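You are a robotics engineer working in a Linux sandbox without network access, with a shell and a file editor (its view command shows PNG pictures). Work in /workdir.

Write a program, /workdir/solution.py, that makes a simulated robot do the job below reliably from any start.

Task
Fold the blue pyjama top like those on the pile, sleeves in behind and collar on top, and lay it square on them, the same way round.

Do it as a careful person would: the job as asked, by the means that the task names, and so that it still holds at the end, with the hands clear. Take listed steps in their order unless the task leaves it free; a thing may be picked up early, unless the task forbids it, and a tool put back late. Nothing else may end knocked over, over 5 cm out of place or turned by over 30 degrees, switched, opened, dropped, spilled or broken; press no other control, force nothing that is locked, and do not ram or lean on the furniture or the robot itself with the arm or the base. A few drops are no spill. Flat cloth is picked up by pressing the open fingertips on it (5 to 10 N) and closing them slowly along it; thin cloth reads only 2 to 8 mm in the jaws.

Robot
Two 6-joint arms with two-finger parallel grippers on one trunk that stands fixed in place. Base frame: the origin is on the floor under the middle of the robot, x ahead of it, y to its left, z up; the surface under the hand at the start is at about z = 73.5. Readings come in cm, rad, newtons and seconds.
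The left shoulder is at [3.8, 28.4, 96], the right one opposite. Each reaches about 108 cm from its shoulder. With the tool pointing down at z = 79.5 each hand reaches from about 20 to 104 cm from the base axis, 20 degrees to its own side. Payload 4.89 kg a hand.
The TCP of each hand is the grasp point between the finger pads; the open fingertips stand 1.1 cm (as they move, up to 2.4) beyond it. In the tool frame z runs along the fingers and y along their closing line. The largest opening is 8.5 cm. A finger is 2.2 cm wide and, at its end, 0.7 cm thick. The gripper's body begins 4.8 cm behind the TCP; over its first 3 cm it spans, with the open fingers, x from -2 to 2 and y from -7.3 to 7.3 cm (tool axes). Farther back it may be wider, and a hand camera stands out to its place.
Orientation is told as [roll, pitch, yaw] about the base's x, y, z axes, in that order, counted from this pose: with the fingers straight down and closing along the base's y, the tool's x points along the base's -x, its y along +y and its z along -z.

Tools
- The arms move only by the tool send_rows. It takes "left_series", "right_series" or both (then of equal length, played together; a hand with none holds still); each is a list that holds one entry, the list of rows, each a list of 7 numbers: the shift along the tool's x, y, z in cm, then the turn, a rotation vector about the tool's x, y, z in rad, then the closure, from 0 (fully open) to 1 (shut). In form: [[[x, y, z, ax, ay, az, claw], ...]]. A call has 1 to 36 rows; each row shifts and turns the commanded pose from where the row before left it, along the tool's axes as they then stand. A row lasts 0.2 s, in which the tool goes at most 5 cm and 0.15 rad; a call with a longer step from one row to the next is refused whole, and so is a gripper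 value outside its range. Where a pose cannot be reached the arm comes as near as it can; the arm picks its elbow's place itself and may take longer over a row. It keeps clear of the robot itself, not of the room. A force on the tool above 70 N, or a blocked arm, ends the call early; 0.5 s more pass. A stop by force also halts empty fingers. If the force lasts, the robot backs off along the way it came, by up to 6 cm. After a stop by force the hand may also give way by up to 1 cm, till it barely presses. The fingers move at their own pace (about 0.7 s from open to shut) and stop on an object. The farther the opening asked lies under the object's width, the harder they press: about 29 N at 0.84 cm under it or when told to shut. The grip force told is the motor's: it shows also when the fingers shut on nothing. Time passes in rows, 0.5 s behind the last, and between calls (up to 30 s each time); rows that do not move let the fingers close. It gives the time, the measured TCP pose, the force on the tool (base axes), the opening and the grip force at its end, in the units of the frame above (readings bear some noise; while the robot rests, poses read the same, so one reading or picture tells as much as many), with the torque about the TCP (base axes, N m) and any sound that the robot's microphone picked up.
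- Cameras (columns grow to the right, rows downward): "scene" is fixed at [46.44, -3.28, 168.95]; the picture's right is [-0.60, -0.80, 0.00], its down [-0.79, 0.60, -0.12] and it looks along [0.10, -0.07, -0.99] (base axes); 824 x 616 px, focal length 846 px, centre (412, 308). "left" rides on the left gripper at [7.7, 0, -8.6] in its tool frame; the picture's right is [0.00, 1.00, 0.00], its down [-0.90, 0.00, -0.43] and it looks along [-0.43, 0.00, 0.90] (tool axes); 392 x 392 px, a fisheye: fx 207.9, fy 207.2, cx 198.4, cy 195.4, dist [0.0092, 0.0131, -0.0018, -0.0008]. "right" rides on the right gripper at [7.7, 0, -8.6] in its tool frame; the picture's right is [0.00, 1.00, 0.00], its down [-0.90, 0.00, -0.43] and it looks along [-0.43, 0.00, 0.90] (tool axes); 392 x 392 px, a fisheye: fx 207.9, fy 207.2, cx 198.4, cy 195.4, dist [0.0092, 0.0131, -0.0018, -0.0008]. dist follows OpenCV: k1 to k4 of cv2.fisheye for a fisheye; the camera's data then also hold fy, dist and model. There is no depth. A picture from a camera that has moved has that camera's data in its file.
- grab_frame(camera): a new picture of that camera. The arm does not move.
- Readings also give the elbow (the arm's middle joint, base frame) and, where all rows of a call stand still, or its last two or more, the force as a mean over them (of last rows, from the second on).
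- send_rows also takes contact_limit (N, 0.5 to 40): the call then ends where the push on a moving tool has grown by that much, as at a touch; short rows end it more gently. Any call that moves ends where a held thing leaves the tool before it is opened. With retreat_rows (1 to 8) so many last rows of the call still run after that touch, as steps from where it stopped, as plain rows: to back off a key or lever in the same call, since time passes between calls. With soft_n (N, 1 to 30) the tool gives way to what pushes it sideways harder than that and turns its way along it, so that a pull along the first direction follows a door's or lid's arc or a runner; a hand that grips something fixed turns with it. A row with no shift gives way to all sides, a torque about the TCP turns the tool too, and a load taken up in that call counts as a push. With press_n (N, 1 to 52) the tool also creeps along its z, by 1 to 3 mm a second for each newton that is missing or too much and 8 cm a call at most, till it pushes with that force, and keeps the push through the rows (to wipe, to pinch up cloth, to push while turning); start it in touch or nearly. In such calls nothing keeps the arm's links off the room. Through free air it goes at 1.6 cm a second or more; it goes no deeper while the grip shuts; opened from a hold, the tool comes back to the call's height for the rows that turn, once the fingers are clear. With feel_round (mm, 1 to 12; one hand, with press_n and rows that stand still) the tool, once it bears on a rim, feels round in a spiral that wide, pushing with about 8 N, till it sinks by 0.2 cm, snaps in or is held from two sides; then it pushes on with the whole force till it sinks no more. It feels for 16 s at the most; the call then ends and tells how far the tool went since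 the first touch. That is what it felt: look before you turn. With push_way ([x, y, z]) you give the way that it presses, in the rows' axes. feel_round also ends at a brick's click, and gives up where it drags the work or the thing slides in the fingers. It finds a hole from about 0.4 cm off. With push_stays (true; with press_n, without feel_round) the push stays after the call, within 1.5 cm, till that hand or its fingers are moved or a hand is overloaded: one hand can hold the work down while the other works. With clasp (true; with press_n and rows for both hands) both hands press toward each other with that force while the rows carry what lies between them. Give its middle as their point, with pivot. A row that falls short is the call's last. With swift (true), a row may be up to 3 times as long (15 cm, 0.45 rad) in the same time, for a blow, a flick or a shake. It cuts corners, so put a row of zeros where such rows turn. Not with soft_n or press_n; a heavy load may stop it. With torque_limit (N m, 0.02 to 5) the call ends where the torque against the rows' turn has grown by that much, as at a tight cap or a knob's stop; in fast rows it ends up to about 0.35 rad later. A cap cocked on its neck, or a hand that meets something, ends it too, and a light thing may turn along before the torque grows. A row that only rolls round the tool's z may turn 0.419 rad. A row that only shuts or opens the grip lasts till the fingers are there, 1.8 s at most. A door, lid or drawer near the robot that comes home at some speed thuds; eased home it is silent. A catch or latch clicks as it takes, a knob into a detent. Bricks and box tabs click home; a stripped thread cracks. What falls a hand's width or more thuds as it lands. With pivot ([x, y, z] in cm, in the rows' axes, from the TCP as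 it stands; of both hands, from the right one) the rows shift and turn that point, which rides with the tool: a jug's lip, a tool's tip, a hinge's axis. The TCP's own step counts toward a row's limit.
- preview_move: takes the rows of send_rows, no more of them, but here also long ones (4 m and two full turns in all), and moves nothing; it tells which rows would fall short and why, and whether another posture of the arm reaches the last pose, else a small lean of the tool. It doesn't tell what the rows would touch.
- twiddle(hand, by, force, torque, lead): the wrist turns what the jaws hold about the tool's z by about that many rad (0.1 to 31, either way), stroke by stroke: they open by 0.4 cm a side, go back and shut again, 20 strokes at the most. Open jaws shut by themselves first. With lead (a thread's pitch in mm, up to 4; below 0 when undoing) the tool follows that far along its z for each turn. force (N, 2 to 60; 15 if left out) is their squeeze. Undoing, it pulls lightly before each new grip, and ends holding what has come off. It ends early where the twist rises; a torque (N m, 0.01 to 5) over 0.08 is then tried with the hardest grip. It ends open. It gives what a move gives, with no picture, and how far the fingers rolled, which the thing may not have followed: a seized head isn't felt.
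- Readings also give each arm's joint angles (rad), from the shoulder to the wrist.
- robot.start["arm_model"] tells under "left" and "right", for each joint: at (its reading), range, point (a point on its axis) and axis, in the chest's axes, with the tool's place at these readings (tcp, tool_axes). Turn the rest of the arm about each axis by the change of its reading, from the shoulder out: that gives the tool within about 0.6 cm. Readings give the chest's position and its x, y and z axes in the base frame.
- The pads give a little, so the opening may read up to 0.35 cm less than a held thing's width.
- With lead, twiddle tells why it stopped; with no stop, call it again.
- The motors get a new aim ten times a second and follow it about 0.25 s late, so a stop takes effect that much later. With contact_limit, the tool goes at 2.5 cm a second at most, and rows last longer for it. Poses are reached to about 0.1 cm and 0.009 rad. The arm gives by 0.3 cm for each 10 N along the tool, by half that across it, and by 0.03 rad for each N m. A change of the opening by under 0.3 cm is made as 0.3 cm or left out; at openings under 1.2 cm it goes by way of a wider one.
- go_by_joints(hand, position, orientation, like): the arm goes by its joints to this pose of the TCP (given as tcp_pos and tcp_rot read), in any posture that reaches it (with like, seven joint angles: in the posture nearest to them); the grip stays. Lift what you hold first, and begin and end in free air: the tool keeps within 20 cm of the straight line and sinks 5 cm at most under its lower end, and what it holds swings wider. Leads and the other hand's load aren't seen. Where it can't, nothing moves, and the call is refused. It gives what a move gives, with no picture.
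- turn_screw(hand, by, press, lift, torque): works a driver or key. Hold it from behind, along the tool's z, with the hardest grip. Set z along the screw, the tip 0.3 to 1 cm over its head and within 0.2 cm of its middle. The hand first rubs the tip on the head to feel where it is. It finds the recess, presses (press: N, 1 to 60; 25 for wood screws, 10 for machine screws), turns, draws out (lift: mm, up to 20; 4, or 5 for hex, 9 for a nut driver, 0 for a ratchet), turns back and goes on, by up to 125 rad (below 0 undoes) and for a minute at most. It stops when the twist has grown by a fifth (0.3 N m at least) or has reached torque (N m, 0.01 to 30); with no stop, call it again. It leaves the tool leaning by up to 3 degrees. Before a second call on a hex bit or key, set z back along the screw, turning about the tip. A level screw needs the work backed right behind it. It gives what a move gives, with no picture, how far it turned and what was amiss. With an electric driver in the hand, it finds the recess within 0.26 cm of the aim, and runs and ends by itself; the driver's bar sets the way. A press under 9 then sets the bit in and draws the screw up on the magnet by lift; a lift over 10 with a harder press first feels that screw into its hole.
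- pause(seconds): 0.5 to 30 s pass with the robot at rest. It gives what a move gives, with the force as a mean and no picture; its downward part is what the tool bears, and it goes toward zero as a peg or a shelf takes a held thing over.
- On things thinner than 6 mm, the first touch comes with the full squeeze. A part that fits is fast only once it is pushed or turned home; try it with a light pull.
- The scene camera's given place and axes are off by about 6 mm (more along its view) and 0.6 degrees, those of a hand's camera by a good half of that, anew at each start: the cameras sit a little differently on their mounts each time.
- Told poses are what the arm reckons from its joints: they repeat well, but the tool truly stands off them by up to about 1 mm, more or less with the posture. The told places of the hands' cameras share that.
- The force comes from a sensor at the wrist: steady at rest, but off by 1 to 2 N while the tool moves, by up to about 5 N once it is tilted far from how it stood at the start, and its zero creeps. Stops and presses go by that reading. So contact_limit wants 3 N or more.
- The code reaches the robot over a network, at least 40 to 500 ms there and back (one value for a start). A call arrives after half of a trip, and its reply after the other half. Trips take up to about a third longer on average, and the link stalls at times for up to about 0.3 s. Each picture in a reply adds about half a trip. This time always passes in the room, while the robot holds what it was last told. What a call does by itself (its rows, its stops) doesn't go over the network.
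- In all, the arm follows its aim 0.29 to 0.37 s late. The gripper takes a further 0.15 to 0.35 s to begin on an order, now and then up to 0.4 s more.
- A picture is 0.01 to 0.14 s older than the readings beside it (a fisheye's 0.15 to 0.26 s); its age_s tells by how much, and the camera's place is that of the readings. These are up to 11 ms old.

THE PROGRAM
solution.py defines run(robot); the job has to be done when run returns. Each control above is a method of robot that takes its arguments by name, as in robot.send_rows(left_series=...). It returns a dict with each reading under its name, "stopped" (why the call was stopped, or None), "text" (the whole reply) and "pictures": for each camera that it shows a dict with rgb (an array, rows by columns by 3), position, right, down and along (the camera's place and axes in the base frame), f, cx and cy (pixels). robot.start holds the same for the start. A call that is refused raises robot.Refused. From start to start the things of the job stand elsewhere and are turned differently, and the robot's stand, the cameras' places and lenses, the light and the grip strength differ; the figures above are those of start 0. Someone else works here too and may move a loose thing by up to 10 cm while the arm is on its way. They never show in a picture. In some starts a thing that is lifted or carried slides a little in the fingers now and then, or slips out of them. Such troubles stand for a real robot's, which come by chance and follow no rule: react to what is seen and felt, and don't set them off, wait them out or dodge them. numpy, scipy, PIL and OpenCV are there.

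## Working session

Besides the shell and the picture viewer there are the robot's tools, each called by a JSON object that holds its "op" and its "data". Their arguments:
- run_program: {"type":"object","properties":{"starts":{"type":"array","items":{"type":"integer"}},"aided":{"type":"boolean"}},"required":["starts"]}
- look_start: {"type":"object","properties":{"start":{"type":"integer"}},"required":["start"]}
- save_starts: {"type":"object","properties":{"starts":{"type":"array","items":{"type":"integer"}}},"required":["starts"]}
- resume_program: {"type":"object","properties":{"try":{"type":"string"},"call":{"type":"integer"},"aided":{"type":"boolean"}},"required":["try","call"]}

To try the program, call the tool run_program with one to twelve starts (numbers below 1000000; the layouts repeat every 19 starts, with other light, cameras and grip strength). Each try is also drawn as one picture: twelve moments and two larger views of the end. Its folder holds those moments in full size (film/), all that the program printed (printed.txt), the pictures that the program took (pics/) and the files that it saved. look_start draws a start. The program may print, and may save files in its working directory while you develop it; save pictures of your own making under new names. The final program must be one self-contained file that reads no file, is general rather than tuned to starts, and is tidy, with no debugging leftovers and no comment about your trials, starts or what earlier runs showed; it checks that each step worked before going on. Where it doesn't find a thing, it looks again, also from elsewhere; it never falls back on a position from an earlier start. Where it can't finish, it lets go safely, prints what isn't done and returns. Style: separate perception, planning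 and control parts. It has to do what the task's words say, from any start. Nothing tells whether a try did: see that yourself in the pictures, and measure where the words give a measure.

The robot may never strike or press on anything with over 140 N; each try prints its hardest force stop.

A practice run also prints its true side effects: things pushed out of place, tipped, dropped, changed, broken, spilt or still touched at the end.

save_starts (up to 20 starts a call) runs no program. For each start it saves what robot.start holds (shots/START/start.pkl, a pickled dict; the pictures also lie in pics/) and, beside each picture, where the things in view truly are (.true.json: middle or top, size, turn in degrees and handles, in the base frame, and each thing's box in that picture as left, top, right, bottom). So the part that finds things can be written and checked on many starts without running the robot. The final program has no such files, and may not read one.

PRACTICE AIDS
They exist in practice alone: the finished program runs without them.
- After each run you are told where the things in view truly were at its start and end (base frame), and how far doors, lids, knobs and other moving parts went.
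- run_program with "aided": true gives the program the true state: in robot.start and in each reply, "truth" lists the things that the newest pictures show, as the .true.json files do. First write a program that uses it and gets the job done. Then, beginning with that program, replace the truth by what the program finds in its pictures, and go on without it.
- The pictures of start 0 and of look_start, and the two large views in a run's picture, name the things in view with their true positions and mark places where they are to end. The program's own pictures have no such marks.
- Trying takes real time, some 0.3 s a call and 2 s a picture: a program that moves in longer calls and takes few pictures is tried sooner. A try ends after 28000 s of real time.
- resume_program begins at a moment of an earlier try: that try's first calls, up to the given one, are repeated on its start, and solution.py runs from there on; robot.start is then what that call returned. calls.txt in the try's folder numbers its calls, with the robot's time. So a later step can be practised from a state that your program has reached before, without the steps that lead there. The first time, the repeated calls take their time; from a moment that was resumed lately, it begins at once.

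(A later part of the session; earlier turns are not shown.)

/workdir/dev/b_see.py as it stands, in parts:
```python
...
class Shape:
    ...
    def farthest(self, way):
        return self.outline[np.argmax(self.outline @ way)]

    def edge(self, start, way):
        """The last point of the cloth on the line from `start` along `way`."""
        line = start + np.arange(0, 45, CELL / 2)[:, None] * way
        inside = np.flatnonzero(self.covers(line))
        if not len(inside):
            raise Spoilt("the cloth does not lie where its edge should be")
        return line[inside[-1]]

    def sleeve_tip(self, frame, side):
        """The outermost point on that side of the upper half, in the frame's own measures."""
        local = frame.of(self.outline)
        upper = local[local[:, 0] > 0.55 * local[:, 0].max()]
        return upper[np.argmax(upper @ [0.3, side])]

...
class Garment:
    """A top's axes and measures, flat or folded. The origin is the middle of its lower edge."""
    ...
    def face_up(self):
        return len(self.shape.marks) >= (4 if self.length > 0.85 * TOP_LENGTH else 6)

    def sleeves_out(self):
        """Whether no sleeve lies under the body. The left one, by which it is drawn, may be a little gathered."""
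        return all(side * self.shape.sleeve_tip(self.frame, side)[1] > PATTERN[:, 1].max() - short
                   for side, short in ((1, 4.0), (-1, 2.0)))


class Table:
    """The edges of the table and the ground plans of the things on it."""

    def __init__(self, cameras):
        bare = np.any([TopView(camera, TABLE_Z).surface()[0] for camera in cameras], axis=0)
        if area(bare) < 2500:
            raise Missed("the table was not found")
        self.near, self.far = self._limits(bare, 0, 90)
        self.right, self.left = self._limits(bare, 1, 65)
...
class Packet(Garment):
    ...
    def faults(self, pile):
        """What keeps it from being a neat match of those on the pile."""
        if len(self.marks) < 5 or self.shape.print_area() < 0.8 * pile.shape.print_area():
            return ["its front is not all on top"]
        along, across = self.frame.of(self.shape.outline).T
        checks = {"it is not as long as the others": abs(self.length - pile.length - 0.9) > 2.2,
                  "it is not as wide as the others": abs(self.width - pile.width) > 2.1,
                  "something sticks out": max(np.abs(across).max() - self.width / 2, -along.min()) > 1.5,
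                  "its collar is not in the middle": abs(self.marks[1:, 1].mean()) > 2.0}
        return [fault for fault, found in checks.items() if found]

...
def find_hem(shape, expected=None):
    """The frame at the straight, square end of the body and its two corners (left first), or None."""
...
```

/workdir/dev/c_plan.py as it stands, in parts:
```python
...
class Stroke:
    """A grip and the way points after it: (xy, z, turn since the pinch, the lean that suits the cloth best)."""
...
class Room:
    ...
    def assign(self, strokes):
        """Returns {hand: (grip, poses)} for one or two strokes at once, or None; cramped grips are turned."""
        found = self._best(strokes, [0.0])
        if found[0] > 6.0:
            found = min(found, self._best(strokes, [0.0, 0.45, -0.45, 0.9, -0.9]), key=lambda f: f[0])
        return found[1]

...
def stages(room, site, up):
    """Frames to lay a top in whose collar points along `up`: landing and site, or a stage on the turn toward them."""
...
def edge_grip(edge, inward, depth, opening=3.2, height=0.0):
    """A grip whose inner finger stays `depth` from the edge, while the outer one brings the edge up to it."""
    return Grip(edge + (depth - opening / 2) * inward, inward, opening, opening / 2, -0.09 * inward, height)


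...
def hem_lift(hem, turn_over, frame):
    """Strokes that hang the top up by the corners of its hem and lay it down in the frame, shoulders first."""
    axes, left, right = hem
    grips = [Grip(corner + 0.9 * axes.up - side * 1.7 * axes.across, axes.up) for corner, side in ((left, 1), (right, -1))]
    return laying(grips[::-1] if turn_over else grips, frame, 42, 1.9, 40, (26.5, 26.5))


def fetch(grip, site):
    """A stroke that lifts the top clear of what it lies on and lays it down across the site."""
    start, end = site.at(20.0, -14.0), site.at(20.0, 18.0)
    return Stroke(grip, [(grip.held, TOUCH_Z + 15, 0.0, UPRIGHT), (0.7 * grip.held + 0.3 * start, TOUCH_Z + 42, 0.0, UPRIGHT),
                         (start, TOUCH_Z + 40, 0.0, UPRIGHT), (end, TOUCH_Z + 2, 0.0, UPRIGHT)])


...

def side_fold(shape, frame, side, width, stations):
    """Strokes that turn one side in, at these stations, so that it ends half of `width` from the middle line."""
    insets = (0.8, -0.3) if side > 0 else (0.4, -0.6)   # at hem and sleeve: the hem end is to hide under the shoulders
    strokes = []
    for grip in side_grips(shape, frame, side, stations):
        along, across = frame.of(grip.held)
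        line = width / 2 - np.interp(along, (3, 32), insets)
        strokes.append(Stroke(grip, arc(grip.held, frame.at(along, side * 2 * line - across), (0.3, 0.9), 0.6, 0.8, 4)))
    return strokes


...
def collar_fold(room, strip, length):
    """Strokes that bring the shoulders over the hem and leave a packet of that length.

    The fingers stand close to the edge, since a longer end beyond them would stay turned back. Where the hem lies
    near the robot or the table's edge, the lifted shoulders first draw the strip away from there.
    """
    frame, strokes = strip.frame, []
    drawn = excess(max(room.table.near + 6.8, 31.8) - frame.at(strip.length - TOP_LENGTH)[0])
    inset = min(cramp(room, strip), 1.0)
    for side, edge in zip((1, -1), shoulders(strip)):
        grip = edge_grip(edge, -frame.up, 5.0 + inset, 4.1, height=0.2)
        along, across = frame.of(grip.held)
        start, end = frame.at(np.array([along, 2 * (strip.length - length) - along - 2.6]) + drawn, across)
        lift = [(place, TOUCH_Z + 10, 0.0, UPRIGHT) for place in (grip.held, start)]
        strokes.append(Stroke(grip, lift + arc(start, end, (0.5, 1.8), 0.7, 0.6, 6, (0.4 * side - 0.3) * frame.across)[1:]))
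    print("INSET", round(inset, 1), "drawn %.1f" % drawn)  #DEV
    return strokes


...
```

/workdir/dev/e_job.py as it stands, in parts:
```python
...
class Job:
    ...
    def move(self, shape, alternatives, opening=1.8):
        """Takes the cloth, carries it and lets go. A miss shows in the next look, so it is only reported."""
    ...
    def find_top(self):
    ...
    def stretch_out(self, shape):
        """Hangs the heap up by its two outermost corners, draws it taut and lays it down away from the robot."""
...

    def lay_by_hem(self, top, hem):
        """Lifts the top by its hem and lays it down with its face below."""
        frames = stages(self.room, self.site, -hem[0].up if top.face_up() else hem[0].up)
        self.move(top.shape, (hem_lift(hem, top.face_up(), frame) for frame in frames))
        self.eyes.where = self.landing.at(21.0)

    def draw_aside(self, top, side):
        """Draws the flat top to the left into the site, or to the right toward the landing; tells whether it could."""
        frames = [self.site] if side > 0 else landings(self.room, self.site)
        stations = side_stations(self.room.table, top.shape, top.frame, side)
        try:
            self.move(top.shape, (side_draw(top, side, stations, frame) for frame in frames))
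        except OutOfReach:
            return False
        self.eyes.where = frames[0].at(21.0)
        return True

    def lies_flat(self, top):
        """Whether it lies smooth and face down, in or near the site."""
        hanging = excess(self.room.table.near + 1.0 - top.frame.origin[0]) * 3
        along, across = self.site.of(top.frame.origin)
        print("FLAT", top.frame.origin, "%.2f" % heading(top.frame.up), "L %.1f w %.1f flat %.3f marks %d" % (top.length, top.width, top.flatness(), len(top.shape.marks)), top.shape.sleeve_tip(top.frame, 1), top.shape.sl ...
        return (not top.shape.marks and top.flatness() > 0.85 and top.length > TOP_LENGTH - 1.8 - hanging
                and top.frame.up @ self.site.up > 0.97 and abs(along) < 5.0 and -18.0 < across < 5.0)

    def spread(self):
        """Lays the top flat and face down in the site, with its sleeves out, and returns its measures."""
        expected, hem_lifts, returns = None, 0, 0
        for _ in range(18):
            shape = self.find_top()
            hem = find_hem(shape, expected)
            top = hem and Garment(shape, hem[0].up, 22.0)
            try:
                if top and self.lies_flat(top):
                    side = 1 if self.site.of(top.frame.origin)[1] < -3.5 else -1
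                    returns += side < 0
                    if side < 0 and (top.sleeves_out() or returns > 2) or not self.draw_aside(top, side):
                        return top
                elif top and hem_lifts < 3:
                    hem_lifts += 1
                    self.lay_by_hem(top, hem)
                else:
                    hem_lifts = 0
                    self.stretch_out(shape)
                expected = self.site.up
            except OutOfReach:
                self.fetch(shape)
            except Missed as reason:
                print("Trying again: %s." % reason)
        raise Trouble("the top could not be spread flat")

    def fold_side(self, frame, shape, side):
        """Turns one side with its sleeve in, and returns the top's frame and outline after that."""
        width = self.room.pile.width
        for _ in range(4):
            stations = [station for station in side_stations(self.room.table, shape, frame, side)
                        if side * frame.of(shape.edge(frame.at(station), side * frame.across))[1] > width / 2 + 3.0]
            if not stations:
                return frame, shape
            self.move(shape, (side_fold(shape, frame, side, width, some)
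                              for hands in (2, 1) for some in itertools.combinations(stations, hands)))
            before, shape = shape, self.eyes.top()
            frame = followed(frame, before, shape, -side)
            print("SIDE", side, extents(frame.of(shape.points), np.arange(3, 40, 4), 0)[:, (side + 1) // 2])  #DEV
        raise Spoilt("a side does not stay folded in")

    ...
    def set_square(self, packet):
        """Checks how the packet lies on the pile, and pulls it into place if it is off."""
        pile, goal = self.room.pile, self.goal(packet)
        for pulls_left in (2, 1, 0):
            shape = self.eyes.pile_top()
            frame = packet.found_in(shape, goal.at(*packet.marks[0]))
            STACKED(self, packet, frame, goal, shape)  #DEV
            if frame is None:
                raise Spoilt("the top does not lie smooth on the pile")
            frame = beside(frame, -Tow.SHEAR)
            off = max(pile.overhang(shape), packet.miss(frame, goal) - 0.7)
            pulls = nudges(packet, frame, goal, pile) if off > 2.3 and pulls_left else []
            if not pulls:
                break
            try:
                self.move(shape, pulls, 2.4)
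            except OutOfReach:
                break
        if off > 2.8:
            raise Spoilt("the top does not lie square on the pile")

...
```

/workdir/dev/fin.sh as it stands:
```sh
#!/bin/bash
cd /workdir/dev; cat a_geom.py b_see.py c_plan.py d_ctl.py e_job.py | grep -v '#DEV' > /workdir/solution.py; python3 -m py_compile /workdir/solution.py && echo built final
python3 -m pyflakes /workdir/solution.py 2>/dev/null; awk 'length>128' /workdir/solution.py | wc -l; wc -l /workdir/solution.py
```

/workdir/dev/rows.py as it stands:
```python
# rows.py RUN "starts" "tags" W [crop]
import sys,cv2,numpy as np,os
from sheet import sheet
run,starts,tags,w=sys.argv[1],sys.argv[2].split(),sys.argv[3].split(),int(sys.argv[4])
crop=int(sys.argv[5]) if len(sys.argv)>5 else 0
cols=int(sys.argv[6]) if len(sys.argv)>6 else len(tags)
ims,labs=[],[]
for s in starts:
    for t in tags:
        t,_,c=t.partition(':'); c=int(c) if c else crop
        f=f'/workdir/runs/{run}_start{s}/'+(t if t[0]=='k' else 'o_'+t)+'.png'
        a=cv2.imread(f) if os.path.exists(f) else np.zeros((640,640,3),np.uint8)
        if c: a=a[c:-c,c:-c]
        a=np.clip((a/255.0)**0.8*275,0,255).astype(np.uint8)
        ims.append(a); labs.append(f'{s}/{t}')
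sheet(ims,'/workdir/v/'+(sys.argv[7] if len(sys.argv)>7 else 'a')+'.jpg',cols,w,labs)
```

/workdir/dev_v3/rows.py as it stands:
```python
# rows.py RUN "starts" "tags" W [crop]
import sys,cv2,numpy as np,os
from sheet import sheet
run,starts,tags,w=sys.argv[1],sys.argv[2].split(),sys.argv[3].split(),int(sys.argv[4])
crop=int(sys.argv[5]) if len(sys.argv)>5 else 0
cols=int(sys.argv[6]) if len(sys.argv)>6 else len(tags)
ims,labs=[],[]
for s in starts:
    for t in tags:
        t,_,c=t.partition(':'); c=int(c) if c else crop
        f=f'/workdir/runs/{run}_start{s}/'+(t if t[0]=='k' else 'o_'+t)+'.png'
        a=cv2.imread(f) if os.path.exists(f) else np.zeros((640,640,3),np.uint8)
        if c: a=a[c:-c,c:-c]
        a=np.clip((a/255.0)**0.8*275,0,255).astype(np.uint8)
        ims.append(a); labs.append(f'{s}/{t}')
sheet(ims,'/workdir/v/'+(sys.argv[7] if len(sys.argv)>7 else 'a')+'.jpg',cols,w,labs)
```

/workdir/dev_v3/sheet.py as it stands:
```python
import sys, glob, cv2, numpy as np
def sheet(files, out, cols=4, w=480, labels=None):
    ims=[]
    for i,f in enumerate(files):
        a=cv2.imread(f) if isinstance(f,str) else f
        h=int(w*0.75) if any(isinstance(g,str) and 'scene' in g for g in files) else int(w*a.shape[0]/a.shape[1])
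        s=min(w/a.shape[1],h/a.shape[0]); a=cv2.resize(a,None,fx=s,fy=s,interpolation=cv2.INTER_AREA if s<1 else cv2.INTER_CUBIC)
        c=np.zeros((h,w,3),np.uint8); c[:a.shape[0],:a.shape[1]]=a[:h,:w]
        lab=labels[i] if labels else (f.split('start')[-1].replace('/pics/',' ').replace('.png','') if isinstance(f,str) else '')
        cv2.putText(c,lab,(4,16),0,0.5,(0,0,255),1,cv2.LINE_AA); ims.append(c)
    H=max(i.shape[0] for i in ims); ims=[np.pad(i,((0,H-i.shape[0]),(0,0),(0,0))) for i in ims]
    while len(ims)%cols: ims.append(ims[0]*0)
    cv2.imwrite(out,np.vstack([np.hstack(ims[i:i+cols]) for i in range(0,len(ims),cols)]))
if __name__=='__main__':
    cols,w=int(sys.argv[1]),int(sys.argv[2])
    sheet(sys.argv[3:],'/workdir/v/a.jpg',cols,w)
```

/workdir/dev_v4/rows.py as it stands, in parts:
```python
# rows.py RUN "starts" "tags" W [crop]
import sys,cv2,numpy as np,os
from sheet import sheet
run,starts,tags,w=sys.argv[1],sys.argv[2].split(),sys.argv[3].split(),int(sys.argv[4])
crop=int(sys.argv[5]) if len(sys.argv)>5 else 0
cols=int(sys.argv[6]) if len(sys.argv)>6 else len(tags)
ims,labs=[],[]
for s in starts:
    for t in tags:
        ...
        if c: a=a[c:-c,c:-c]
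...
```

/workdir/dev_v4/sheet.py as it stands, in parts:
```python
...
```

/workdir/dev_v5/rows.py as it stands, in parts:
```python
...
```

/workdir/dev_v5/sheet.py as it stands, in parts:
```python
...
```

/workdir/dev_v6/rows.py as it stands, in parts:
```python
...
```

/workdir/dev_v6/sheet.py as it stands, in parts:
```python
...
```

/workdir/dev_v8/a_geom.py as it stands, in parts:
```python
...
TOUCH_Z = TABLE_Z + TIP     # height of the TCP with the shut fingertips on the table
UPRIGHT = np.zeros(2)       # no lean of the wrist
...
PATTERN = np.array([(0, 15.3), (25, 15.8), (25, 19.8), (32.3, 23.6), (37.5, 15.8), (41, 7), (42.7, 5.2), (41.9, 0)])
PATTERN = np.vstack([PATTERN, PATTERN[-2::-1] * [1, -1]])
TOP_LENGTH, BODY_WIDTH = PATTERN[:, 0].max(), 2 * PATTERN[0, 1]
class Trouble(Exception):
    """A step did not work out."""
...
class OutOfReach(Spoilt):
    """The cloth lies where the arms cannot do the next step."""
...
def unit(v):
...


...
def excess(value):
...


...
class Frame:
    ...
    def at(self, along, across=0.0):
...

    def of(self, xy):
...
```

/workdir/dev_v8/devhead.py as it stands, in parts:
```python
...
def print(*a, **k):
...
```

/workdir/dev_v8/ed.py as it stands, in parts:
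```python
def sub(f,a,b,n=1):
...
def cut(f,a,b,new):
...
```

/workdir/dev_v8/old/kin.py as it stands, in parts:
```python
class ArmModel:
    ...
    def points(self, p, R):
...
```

View /workdir/v/a.jpg

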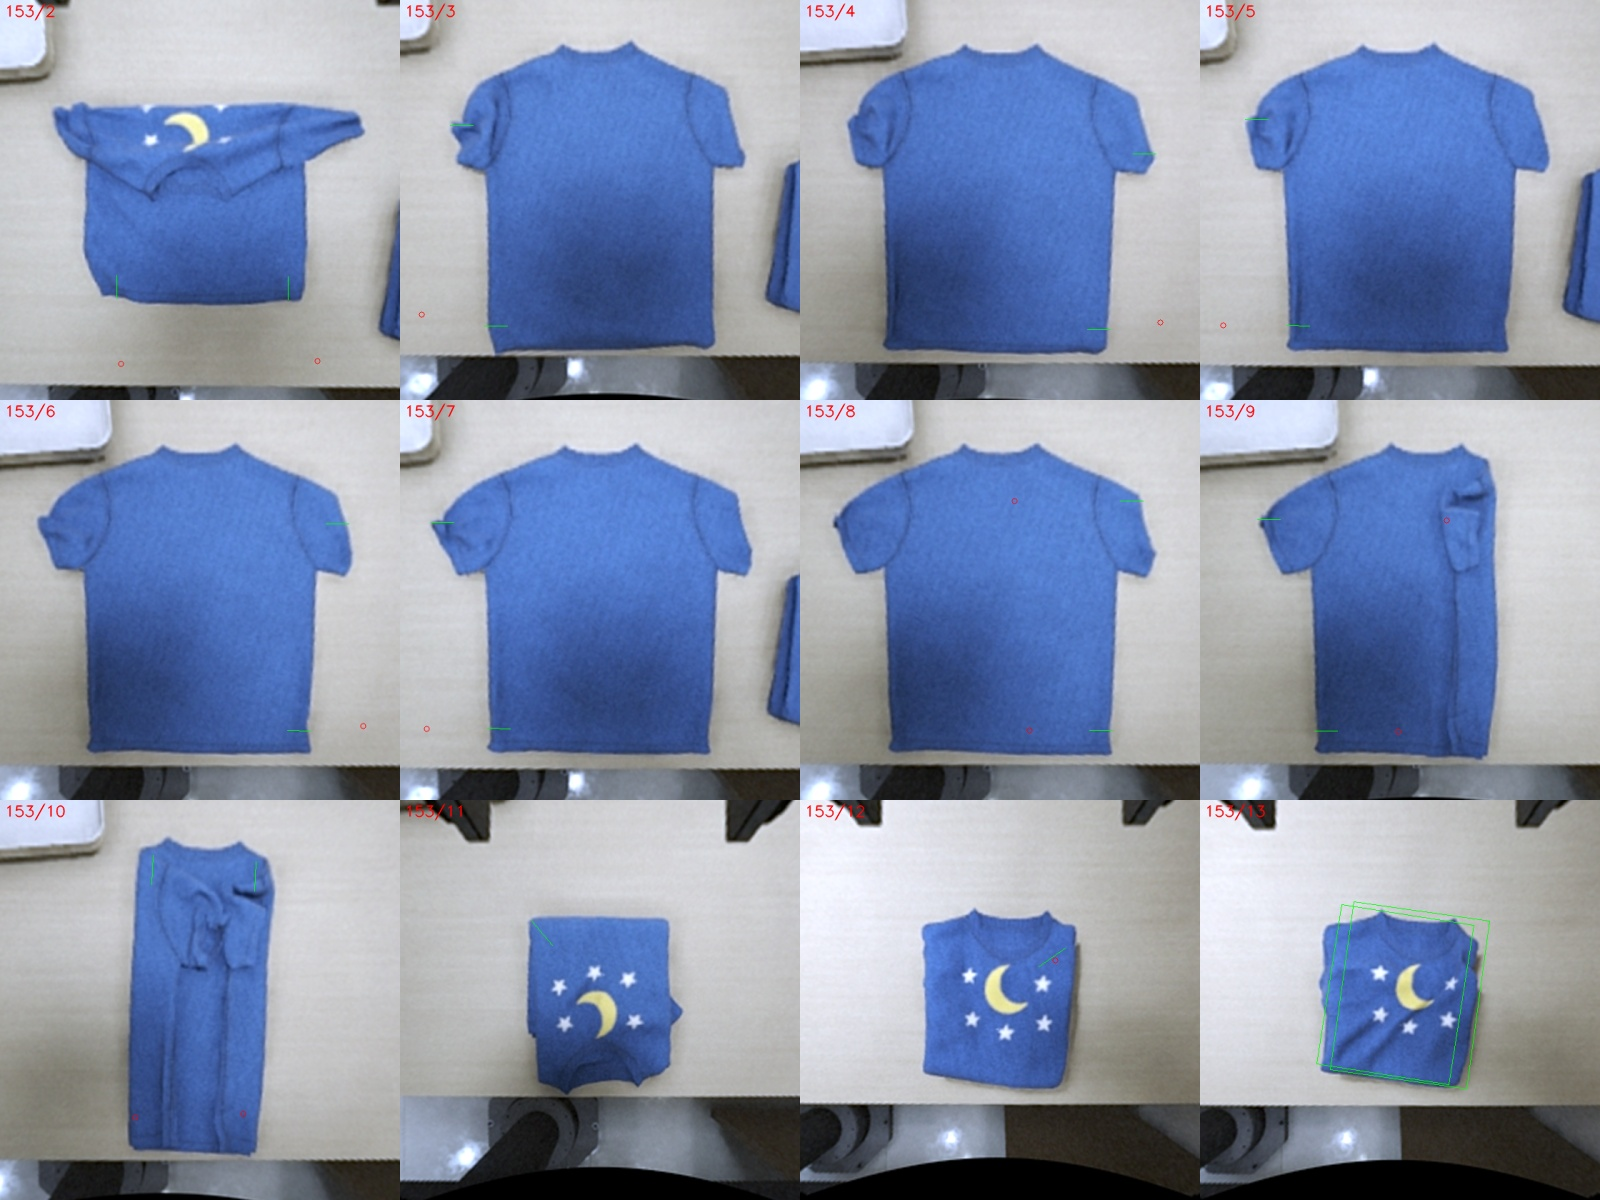

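```bash
cd /workdir/dev; grep -E "VIEW|STRIP|PACKET|INSET" /workdir/runs/025_start158/log.txt | head -16 | cut -c1-160; grep -E "VIEW|STRIP|PACKET|INSET" /workdir/runs/025_start161/log.txt | head -12| cut -c1-160; cat q1.py; cat /workdir/runs/025_start158/printed.txt | head
```

```text
VIEW 1 area 277 [38.55 -4.35] []
VIEW 2 area 903 [ 47.51 -26.88] []
VIEW 3 area 1377 [ 44.44 -29.89] []
VIEW 4 area 1408 [ 44.05 -19.72] []
VIEW 5 area 1404 [ 44.81 -29.2 ] []
VIEW 6 area 1416 [ 44.55 -18.79] []
VIEW 7 area 1414 [ 45.21 -29.31] []
VIEW 8 area 1425 [ 44.45 -19.16] []
VIEW 9 area 1089 [ 44.34 -14.76] []
VIEW 10 area 777 [ 43.85 -19.48] []
STRIP [ 22.53 -18.53] -0.04 L 43.1 w 18.4
INSET 0.0 drawn 8.9
VIEW 11 area 421 [ 39.39 -20.51] []
PACKET [ 50.41 -19.33] -3.05 L 22.5 w 19.4 marks [10.43  0.1 ] ['its front is not all on top']
VIEW 12 area 440 [ 39.44 -20.56] []
VIEW 13 area 717 [ 46.7  -25.75] []
VIEW 1 area 272 [48.55 -7.87] []
VIEW 2 area 868 [ 54.07 -26.96] []
VIEW 3 area 1345 [ 49.11 -29.69] []
VIEW 4 area 1394 [ 48.97 -23.15] []
VIEW 5 area 1105 [ 48.41 -19.44] []
VIEW 6 area 789 [ 48.39 -24.45] []
STRIP [ 27.24 -25.16] 0.03 L 42.8 w 19.0
INSET 0.0 drawn 4.4
VIEW 7 area 397 [ 38.74 -24.89] []
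PACKET [ 49.   -25.98] 3.07 L 23.2 w 19.2 marks [10.05 -0.62] ['its front is not all on top']
VIEW 8 area 413 [ 38.82 -24.93] []
VIEW 9 area 628 [ 56.22 -34.13] []
import re,glob,cv2,numpy as np,sys
from sheet import sheet
num=lambda l:[float(x) for x in re.findall(r'-?\d+\.?\d*(?:e-?\d+)?',l)]
R=[]
for run in sys.argv[1].split():
  for d in sorted(glob.glob(f'/workdir/runs/{run}_start*')):
    L=open(d+'/log.txt').read().split('\n')
    for i,l in enumerate(L):
        if l.startswith('INSET'):
            j=next((k for k in range(i,len(L)) if L[k].startswith('VIEW')),None)
            if j is None: continue
            mv=[x for x in L[i:j] if x.startswith('  mv') and '| l' in x and '| r' in x and int(re.search(r'n=(\d+)',x)[1])>12 and re.search(r'\] g0\.',x)]
            if not mv: continue
            a,b=[num(p.split(']')[0]) for p in mv[-1].split('|')[1:3]]
            v=int(L[j].split()[1])
            R.append((b[4],d,v,a,b,num(l)))
R.sort(key=lambda r:-r[0]); ims=[];labs=[]
for r in R:
    a=cv2.imread(f'{r[1]}/o_{r[2]}.png')[170:-170,170:-170]
    ims.append(np.clip((a/255.0)**0.8*275,0,255).astype(np.uint8)); labs.append(f"{r[1].split('start')[1]} l{r[3][4]:.1f},{r[3][5]:.1f} r{r[4][4]:.1f},{r[4][5]:.1f}")
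    print(r[1][-12:],np.array(r[3]).round(1),np.array(r[4]).round(1),r[5])
sheet(ims,'/workdir/v/a.jpg',8,240,labs)
Starting over: its front is not all on top.
Not done: the top could not be spread flat.
```

```bash
cd /workdir/dev; python3 q1.py "025"
```

```text
025_start161 [ 31.5 -16.8  77.8  -1.5  -0.4   0.2] [ 33.2 -32.6  77.8   1.6  -0.    0.2] [0.0, 4.4]
025_start161 [ 31.4 -16.5  77.8  -1.5  -0.4   0.2] [ 33.2 -32.   77.8   1.6   0.    0.2] [0.0, 3.1]
025_start154 [ 34.1 -13.3  77.7  -1.5  -0.8  -0. ] [ 36.8 -28.3  77.8   1.6  -0.2   0.2] [0.0, 2.4]
025_start156 [31.9 -8.7 77.7 -1.6 -0.7  0. ] [ 31.8 -24.2  77.8   1.5  -0.2   0.2] [0.0, 8.7]
025_start158 [ 31.1 -11.6  77.7  -1.6  -0.7   0. ] [ 32.  -26.5  77.8   1.5  -0.2   0.2] [0.0, 8.9]
025_start159 [34.8 -9.8 77.7 -1.6 -0.7  0. ] [ 35.4 -24.9  77.8   1.5  -0.2   0.2] [0.0, 8.7]
025_start153 [ 35.  -17.1  77.7  -1.6  -0.6   0.4] [ 35.5 -32.2  77.8   1.5  -0.2   0.4] [0.0, 4.5]
025_start155 [33.6 -7.4 77.7 -1.6 -0.7 -0. ] [ 35.1 -22.3  77.8   1.6  -0.2   0. ] [0.0, 8.5]
025_start157 [ 39.1 -13.1  77.7  -1.5  -0.7  -0. ] [ 40.9 -28.8  77.8   1.6  -0.2  -0. ] [0.0, 4.5]
025_start160 [ 41.3 -14.6  77.7  -1.7  -0.7   0.1] [ 41.1 -30.1  77.8   1.5  -0.2   0. ] [0.2, 8.0]
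025_start151 [ 44.8 -15.4  77.7  -1.1  -0.7   0. ] [ 45.4 -30.8  77.8   1.6  -0.5   0. ] [0.3, 7.4]
025_start150 [44.7 -0.1 77.7 -1.6 -0.7  0. ] [ 44.9 -15.5  77.7   1.6  -0.7   0. ] [0.1, 6.5]
025_start152 [44.  -1.1 77.7 -1.6 -0.7  0. ] [ 44.3 -15.9  77.7   1.6  -0.7   0. ] [0.0, 6.5]
```

View /workdir/v/a.jpg

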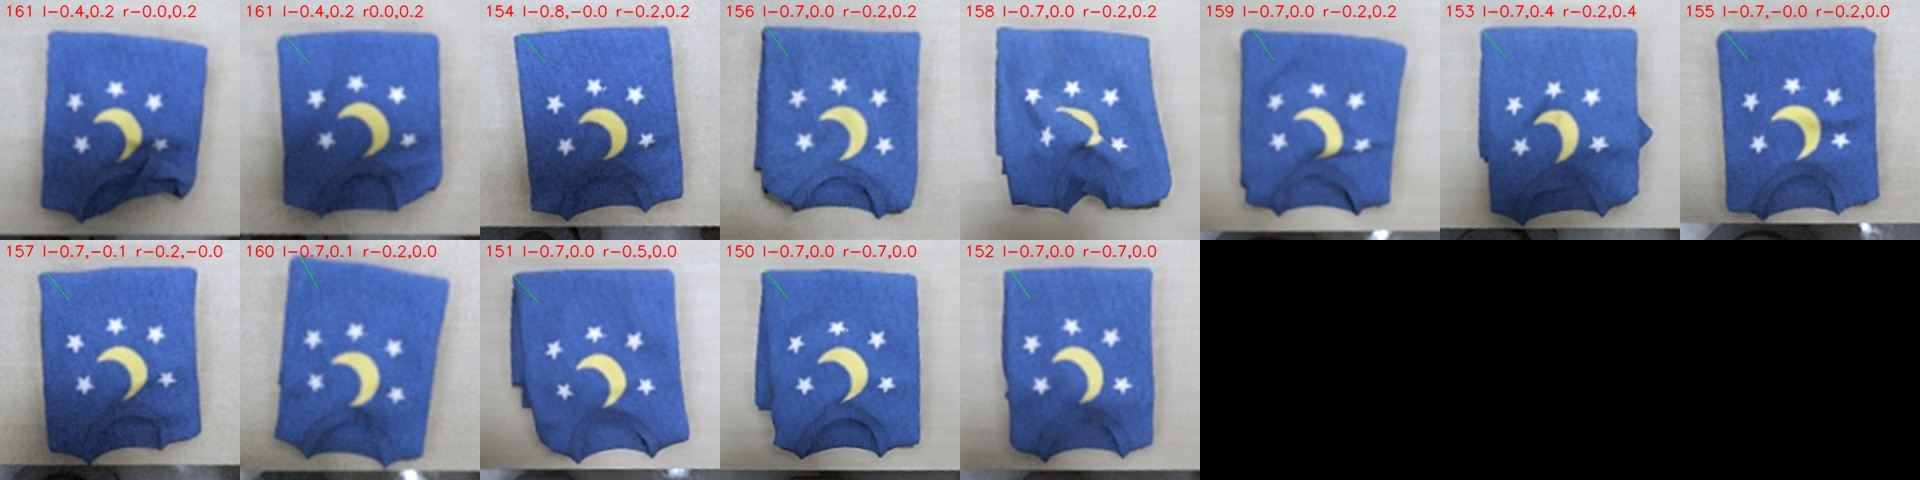

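```bash
cd /workdir/dev; python3 rows.py 025 "158" "12 13 14 15 16 17 18 19 20 21 22 23 24 25 26 27 28 29" 310 10 6; grep -E "VIEW|FLAT|Trying" /workdir/runs/025_start158/log.txt | tail -36 | cut -c1-140
```

```text
VIEW 5 area 1404 [ 44.81 -29.2 ] []
FLAT [ 23.67 -29.54] 0.01 L 42.5 w 31.9 flat 0.959 marks 0 [31.28 23.34] [ 31.01 -20.66]
VIEW 6 area 1416 [ 44.55 -18.79] []
FLAT [ 23.25 -18.45] -0.03 L 42.9 w 32.0 flat 0.959 marks 0 [32.34 23.12] [ 29.13 -21.38]
VIEW 7 area 1414 [ 45.21 -29.31] []
FLAT [ 24.   -29.29] -0.01 L 42.7 w 32.0 flat 0.958 marks 0 [31.93 23.27] [ 31.06 -21.14]
VIEW 8 area 1425 [ 44.45 -19.16] []
FLAT [ 23.05 -18.63] -0.02 L 42.9 w 31.8 flat 0.961 marks 0 [32.32 23.05] [ 30.41 -23.8 ]
VIEW 9 area 1089 [ 44.34 -14.76] []
VIEW 10 area 777 [ 43.85 -19.48] []
VIEW 11 area 421 [ 39.39 -20.51] []
VIEW 12 area 440 [ 39.44 -20.56] []
VIEW 13 area 717 [ 46.7  -25.75] []
VIEW 14 area 648 [ 52.36 -32.42] []
VIEW 15 area 976 [ 48.11 -30.29] []
VIEW 16 area 952 [ 48.51 -28.49] []
VIEW 17 area 651 [ 52.68 -32.35] []
VIEW 18 area 570 [ 54.01 -28.97] []
VIEW 19 area 701 [ 50.33 -27.11] []
VIEW 20 area 990 [ 48.87 -32.52] []
VIEW 21 area 923 [ 48.23 -28.57] []
FLAT [ 32.75 -29.83] 0.09 L 29.5 w 29.8 flat 0.541 marks 0 [29.22 21.15] [ 27.11 -21.03]
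VIEW 22 area 1262 [ 42.7  -30.21] []
FLAT [ 22.54 -30.21] 0.03 L 41.4 w 30.7 flat 0.884 marks 6 [30.15 16.13] [ 29.66 -20.68]
VIEW 23 area 1223 [ 50.77 -24.17] []
FLAT [ 35.01 -25.85] 0.08 L 38.2 w 39.4 flat 0.682 marks 0 [23.18 20.16] [ 26.3  -20.79]
VIEW 24 area 1182 [ 41.31 -29.26] []
FLAT [ 24.87 -28.97] -0.04 L 38.7 w 37.2 flat 0.703 marks 0 [24.13 18.65] [ 24.21 -19.59]
VIEW 25 area 789 [ 50.87 -33.31] []
VIEW 26 area 754 [ 50.75 -27.7 ] []
VIEW 27 area 974 [ 46.47 -30.02] []
FLAT [ 30.43 -32.79] 0.18 L 33.2 w 30.4 flat 0.636 marks 0 [32.19 19.06] [ 26.27 -22.34]
VIEW 28 area 1287 [ 42.66 -29.48] []
FLAT [ 22.38 -30.33] 0.06 L 42.0 w 30.9 flat 0.901 marks 6 [36.06 17.74] [ 34.43 -18.62]
VIEW 29 area 1139 [ 50.31 -25.27] []
FLAT [ 34.94 -27.6 ] 0.14 L 35.2 w 37.4 flat 0.682 marks 0 [22.61 19.18] [ 27.06 -20.25]
```

View /workdir/v/a.jpg

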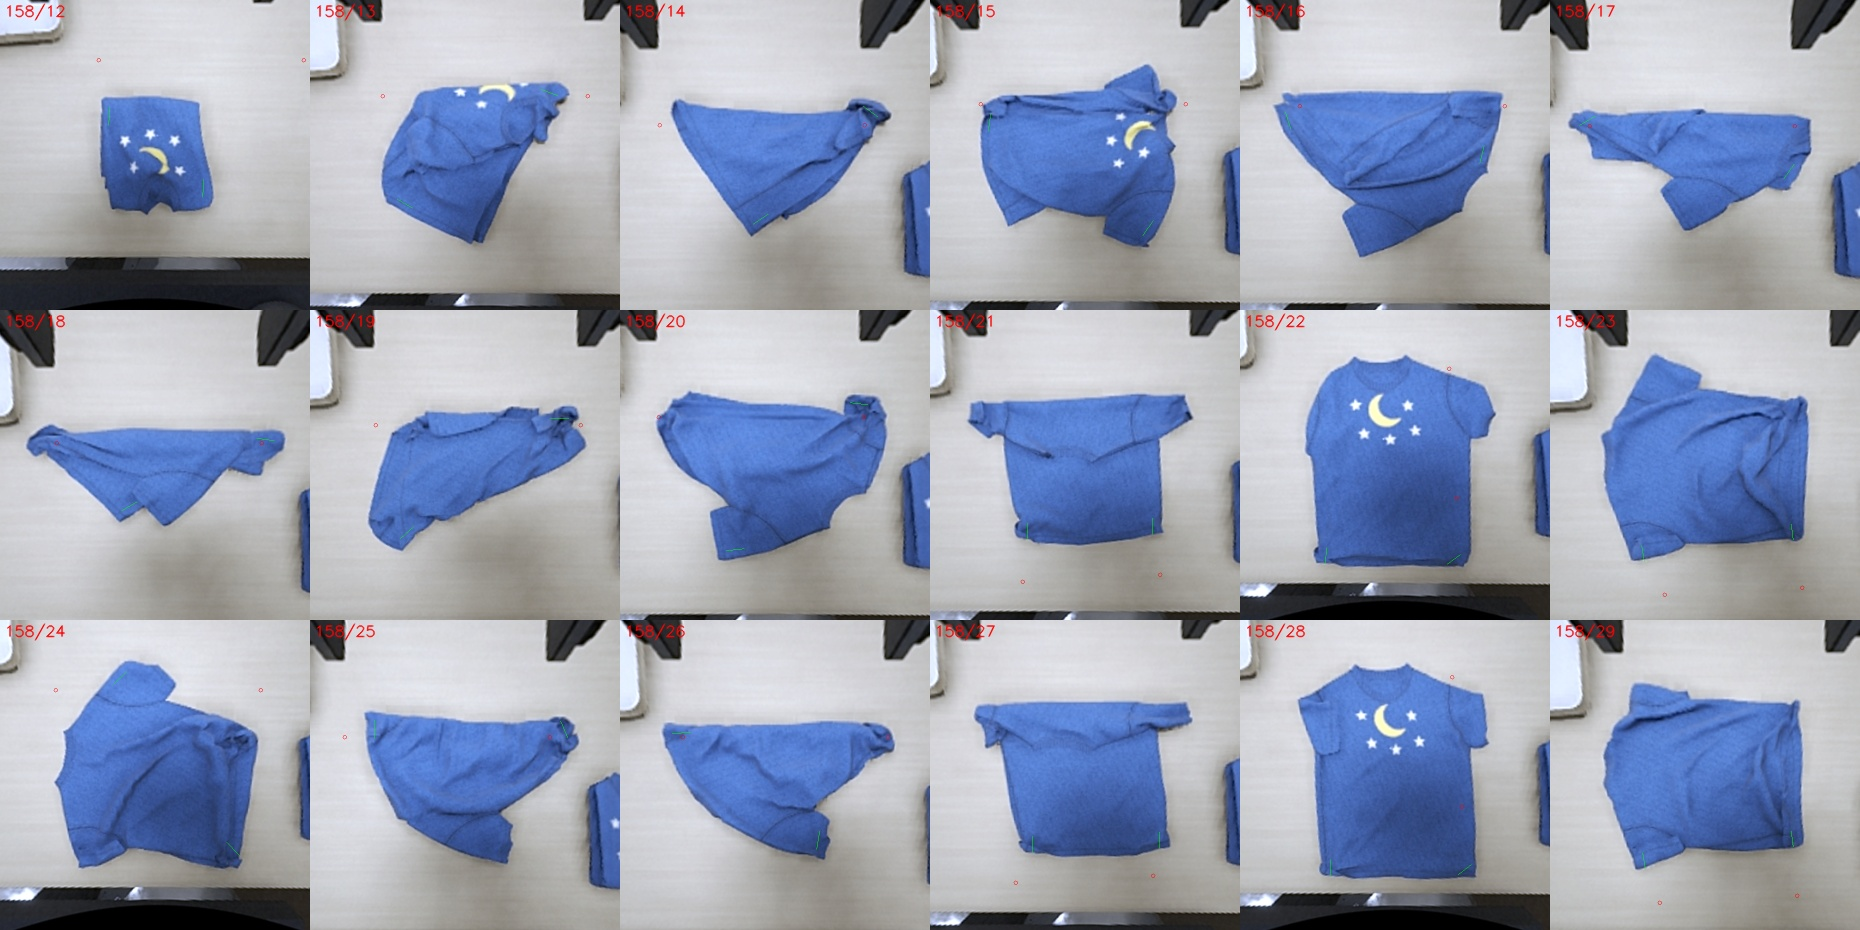

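```bash
cd /workdir/dev; mkdir -p ../dev_v9; cp *.py *.sh ../dev_v9/; cat ed.py mk.sh fin.sh; cat > /tmp/e1.py <<'EOF'
from ed import *
cut('e_job.py','    def lay_by_hem(self, top, hem):','    def draw_aside(', '''    def lay_by_hem(self, top, hem):
        """Lifts the top by its hem and lays it down with its face below; returns the way that its collar then points."""
        for frame in stages(self.room, self.site, -hem[0].up if top.face_up() else hem[0].up):
            strokes = hem_lift(hem, top.face_up(), frame)
            if self.room.assign(strokes):
                self.eyes.where = frame.at(21.0)
                return frame.up if self.move(top.shape, [strokes]) else None
        raise OutOfReach("the arms cannot reach the hem")

''')
cut('e_job.py','    def spread(self):','    def fold_side(', '''    def spread(self):
        """Lays the top flat and face down in the site, with its sleeves out, and returns its measures."""
        expected, hem_lifts, returns, pulled = None, 0, 0, False
        for _ in range(30):
            shape = self.find_top()
            hem = find_hem(shape, expected)
            top, expected = hem and Garment(shape, hem[0].up, 22.0), self.site.up
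            try:
                if top and self.lies_flat(top):
                    side = 1 if self.site.of(top.frame.origin)[1] < -3.5 else -1
                    if side > 0 and not top.sleeve_out(-1):
                        print("PEEL", (VARIANT + returns) % 4)  #DEV
                        self.move(shape, [[sleeve_lift(top, -1, (VARIANT + returns) % 4)]])
                        self.eyes.top(); pulled = False  #DEV
                    if side < 0 and not pulled and top.shape.sleeve_tip(top.frame, -1)[1] > -21.6:
                        print("PULL")  #DEV
                        pulled = True
                        self.move(shape, [[cuff_pull(top, -1)]])
                        continue
                    returns += side < 0
                    if side < 0 and (all(map(top.sleeve_out, (1, -1))) or returns > 2) or not self.draw_aside(top, side):
                        return top
                elif top and hem_lifts < 4:
                    hem_lifts += 1
                    expected = self.lay_by_hem(top, hem)
                else:
                    hem_lifts = 0
                    self.stretch_out(shape)
            except OutOfReach:
                self.fetch(shape)
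            except Missed as reason:
                print("Trying again: %s." % reason)
        raise Trouble("the top could not be spread flat")

''')
sub('e_job.py','if off > 2.3 and pulls_left','if off > 2.7 and pulls_left')
sub('e_job.py','if off > 2.8:','if off > 2.9:')
cut('b_see.py','    def sleeves_out(self):','class Table:', '''    def sleeve_out(self, side):
        """Whether that sleeve does not lie under the body. The left one, by which it is drawn, may be a little gathered."""
        return side * self.shape.sleeve_tip(self.frame, side)[1] > PATTERN[:, 1].max() - (4.0 if side > 0 else 2.0)


''')
sub('b_see.py','-along.min()) > 1.5,','-along.min()) > 1.4,')
sub('c_plan.py','(0.8, -0.3) if side > 0 else (0.4, -0.6)','(1.1, 0.0) if side > 0 else (0.7, -0.3)')
sub('c_plan.py','''    drawn = excess(max(room.table.near + 6.8, 31.8) - frame.at(strip.length - TOP_LENGTH)[0])
''','''    corner, base = frame.at(strip.length - TOP_LENGTH, 2.0 - strip.width / 2), room.arms["right"].base
    arm_room = base[0] + np.sqrt(excess(32.0 ** 2 - (corner[1] - base[1]) ** 2))
    drawn = excess(max(room.table.near + 6.8, 31.8, arm_room) - corner[0])
''')
sub('c_plan.py','def side_fold(', '''def sleeve_lift(top, side, variant):
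    """A stroke that lifts a sleeve whose end is turned under, and lays it inward so that the end trails out."""
    frame, shape = top.frame, top.shape
    inward, up = -side * frame.across, frame.up
    if variant in (0, 1):
        grip = edge_grip(shape.edge(frame.at(top.length - 12.0), -inward), inward, 1.6)
        by = 1.5 if variant == 0 else 4.0
        return Stroke(grip, [(grip.held + 0.5 * inward, TOUCH_Z + 5.5, 0.0, UPRIGHT), (grip.held - 0.5 * inward, TOUCH_Z + 3.5, 0.0, 0.6 * inward),
                             (grip.held + by * inward, TOUCH_Z + 0.8, 0.0, 0.6 * inward)])
    if variant == 2:
        way = unit(up - inward)
        grip = edge_grip(shape.farthest(unit(up - 1.4 * inward)), -way, 1.8)
        return Stroke(grip, [(grip.held + 1.5 * inward, TOUCH_Z + 8.0, 0.0, UPRIGHT), (grip.held + 0.5 * inward, TOUCH_Z + 6.0, 0.0, 0.3 * inward),
                             (grip.held + 5.0 * inward, TOUCH_Z + 1.2, 0.0, 0.3 * inward)])
    grip = edge_grip(shape.edge(frame.at(top.length - 12.0, side * 13.0), up), -up, 1.8)
    return Stroke(grip, [(grip.held + 1.0 * inward, TOUCH_Z + 10.0, 0.0, UPRIGHT),
                         (grip.held + 7.0 * inward, TOUCH_Z + 1.5, 0.0, UPRIGHT)])


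def cuff_pull(top, side):
    """A stroke that takes a gathered sleeve by its tip and pulls it out."""
    out = unit(0.3 * top.frame.up + side * top.frame.across)
    grip = edge_grip(top.frame.at(*top.shape.sleeve_tip(top.frame, side)), -out, 1.8)
    end = top.frame.at(top.length - TOP_LENGTH + PATTERN[3, 0], side * PATTERN[3, 1]) - 1.8 * out
    return Stroke(grip, [((grip.held + end) / 2, TOUCH_Z + 2.0, 0.0, UPRIGHT), (end, TOUCH_Z + 0.8, 0.0, -0.3 * out)])


def side_fold(''')
EOF
PYTHONPATH=. python3 /tmp/e1.py; echo 'VARIANT = START % 4' > tail.py; ./mk.sh a_geom.py devhead.py b_see.py c_plan.py d_ctl.py e_job.py tail.py; cat t5.py | head -60
```

```text
def sub(f,a,b,n=1):
    s=open(f).read(); assert s.count(a)>=1,(f,a); s=s.replace(a,b) if n==0 else s.replace(a,b,n); open(f,'w').write(s)
def cut(f,a,b,new):
    s=open(f).read(); i=s.index(a); j=s.index(b,i) if b else len(s); open(f,'w').write(s[:i]+new+s[j:])
#!/bin/bash
cd /workdir/dev; cat "$@" > /workdir/solution.py; python3 -m py_compile /workdir/solution.py && echo built
#!/bin/bash
cd /workdir/dev; cat a_geom.py b_see.py c_plan.py d_ctl.py e_job.py | grep -v '#DEV' > /workdir/solution.py; python3 -m py_compile /workdir/solution.py && echo built final
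python3 -m pyflakes /workdir/solution.py 2>/dev/null; awk 'length>128' /workdir/solution.py | wc -l; wc -l /workdir/solution.py
built
HEM_HIGH=50; exec(open('a_geom.py').read()); exec(open('b_see.py').read()); exec(open('c_plan.py').read().replace('print(','LASTP('))
from ld import *
import pickle,time,sys,types
from multiprocessing import Pool
np.set_printoptions(precision=1,suppress=True,linewidth=200)
last=[None,None]
def LASTP(x,*a):
    if x.startswith('PLAN'): last[0]=('T' if x.split()[2]=='5' else '')+x.split()[-1]
    if x.startswith('INSET'): last[1]=a[0]
class V: z=74; seen=np.ones(GRID_SHAPE,bool); blue=seen; light=np.ones(GRID_SHAPE)
def mk(poly): return Shape(filled(poly),V)
def setup(s):
    st=pickle.load(open(f'/workdir/shots/{s}/start.pkl','rb')); room=Room(st); sv=survey(s)
    room.furnish(Table([Camera(sv[k]) for k in 'LR']))
    th=sv_truth(s)
    c,a=th
    F=Frame(c,direction(a)); pl=types.SimpleNamespace(top=77.7,centre=np.array(c),frame=F,length=22.7,width=18.7,plan=Frame(F.at(-11.35),F.up).rectangle(22.7,18.7)); pl.block=Block(pl.plan,76.2); room.pile=pl
    return room
P={0:(72,-54,10),1:(46,-69,-9),2:(49,-60,23),3:(51,-61,2),4:(47,-80,30),5:(53,-62,3),6:(40,-67,2),7:(54,-79,6),8:(58,-72,-30),9:(56,-63,-18),10:(41,-54,-27),11:(63,-69,1),12:(57,-54,16),13:(50,-65,-4),14:(42,-55,21),15:(65,-72,-15),16:(53,-64,-14),17:(55,-51,-2),18:(70,-94,8)}
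def sv_truth(s): return P[s][:2],np.radians(P[s][2])
def go(s):
    room=setup(s); t0=time.time(); site=choose_site(room); T=room.table
    out=f'{s:2d} n{T.near:.0f} l{T.left:.0f} site back {site.origin[0]-T.near:.0f} y {site.origin[1]:.0f} a {heading(site.up):.1f} {time.time()-t0:.1f}s'
    def tr(name,strokes):
        p=room.assign(strokes); return f' {name}:{last[0]}'
    t=json.load(open(f'/workdir/shots/{s}/pics/000_scene.true.json'))['things']; t=[x for x in t if x['name']=='blue pyjama top']
    if t:
        t=t[0]; cl, cr = np.array(t["own_corners"][2][:2]), np.array(t["own_corners"][3][:2]); G = Frame(cl, direction(heading(cl - cr) - 0.64))
        sh=types.SimpleNamespace(centre=np.array(t['centre'][:2]))
        pair=[(0,G.at(-1.3,1.1),direction(heading(G.up)-0.26),0),(0,G.at(-12.4,-13.3),direction(heading(G.up)-0.85),0)]
        out+=tr('cuff',heap_stretch(sh,pair,landings(room,site)[0],0))
    L=landings(room,site)[0]; hem=(L,L.at(40,15.3),L.at(40,-15.3)); hem=(Frame(L.at(10),L.up),L.at(10,15.3),L.at(10,-15.3))
    for LL in landings(room,site):
        o=tr('hem',hem_lift(hem,False,LL)); out+=o
        if 'inf' not in o: break
    flat=mk(site.at(*PATTERN.T))
    out+=tr('dl',side_draw(Garment(mk(L.at(*PATTERN.T)),L.up,22),1,(3,32.5),site))+tr('dr',side_draw(Garment(flat,L.up,22),-1,(3,32.5),L))
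    for sd in(-1,1): out+=tr('side',side_fold(flat,site,sd,18.7,(3,32.5)))
    strip=Garment(mk(site.at(*np.clip(PATTERN,(-99,-9.2),(99,9.2)).T)),site.up,34)
    nearest=max(T.near+7.5,33)
    out+=' cr%.1f'%cramp(room,strip)+tr('slide',slide_back(room,strip))
    out+=tr('collar',collar_fold(room,strip,22.6))+' in%.1f'%last[1]
    pk=Packet(mk(Frame(site.at(19.5+max(1.2,nearest-site.origin[0])),-site.up).rectangle(23.2,18.7)),-site.up)
    tow=Tow(room,pk,Frame(room.pile.frame.at(-11.6),room.pile.frame.up)); t0=time.time()
    stroke=next(tow.climbs()); out+=tr('tow',stroke)+f' {time.time()-t0:.1f}s'
    pl,_,w,hd=tow.dev; sk=np.abs(wrap(w-hd)); out+=f' c{tow._cost(*tow.dev):.1f} skew {sk.max():.2f} {np.degrees(wrap(hd[::-1][0:56:7]-tow.last)).round()}'
    im=np.full((500,700,3),255,np.uint8); px=lambda q:np.round(np.stack([(45-np.atleast_2d(q)[:,1])*4.4,(120-np.atleast_2d(q)[:,0])*4.4],1)).astype(np.int32)
    for poly,c in [(np.array([(T.near,T.left),(T.far,T.left),(T.far,-120),(T.near,-120)]),(0,0,0))]+[(b,(0,0,255)) for b in T.things]+[(room.pile.plan,(0,0,255)),(site.at(*PATTERN.T),(255,100,0)),(L.at(*PATTERN.T),(255,220,150))]:
        cv2.polylines(im,[px(poly)],True,c,2)
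    cv2.polylines(im,[px(pl)],False,(0,150,0),2)
    for i in list(range(0,len(pl),12))+[-1]:
        up=direction(hd[i]-tow.lever); F=Frame(pl[i],up); F=Frame(F.at(*-tow.corner),up); cv2.polylines(im,[px(F.rectangle(22.3,18.4))],True,(200,0,200),1)
    return out,im
if __name__=='__main__':
    from sheet import sheet
    r=Pool(8).map(go,range(19))
    for o,_ in r: print(o)
    sheet([i for _,i in r],'/workdir/v/a.jpg',4,450,[str(i) for i in range(19)])
```

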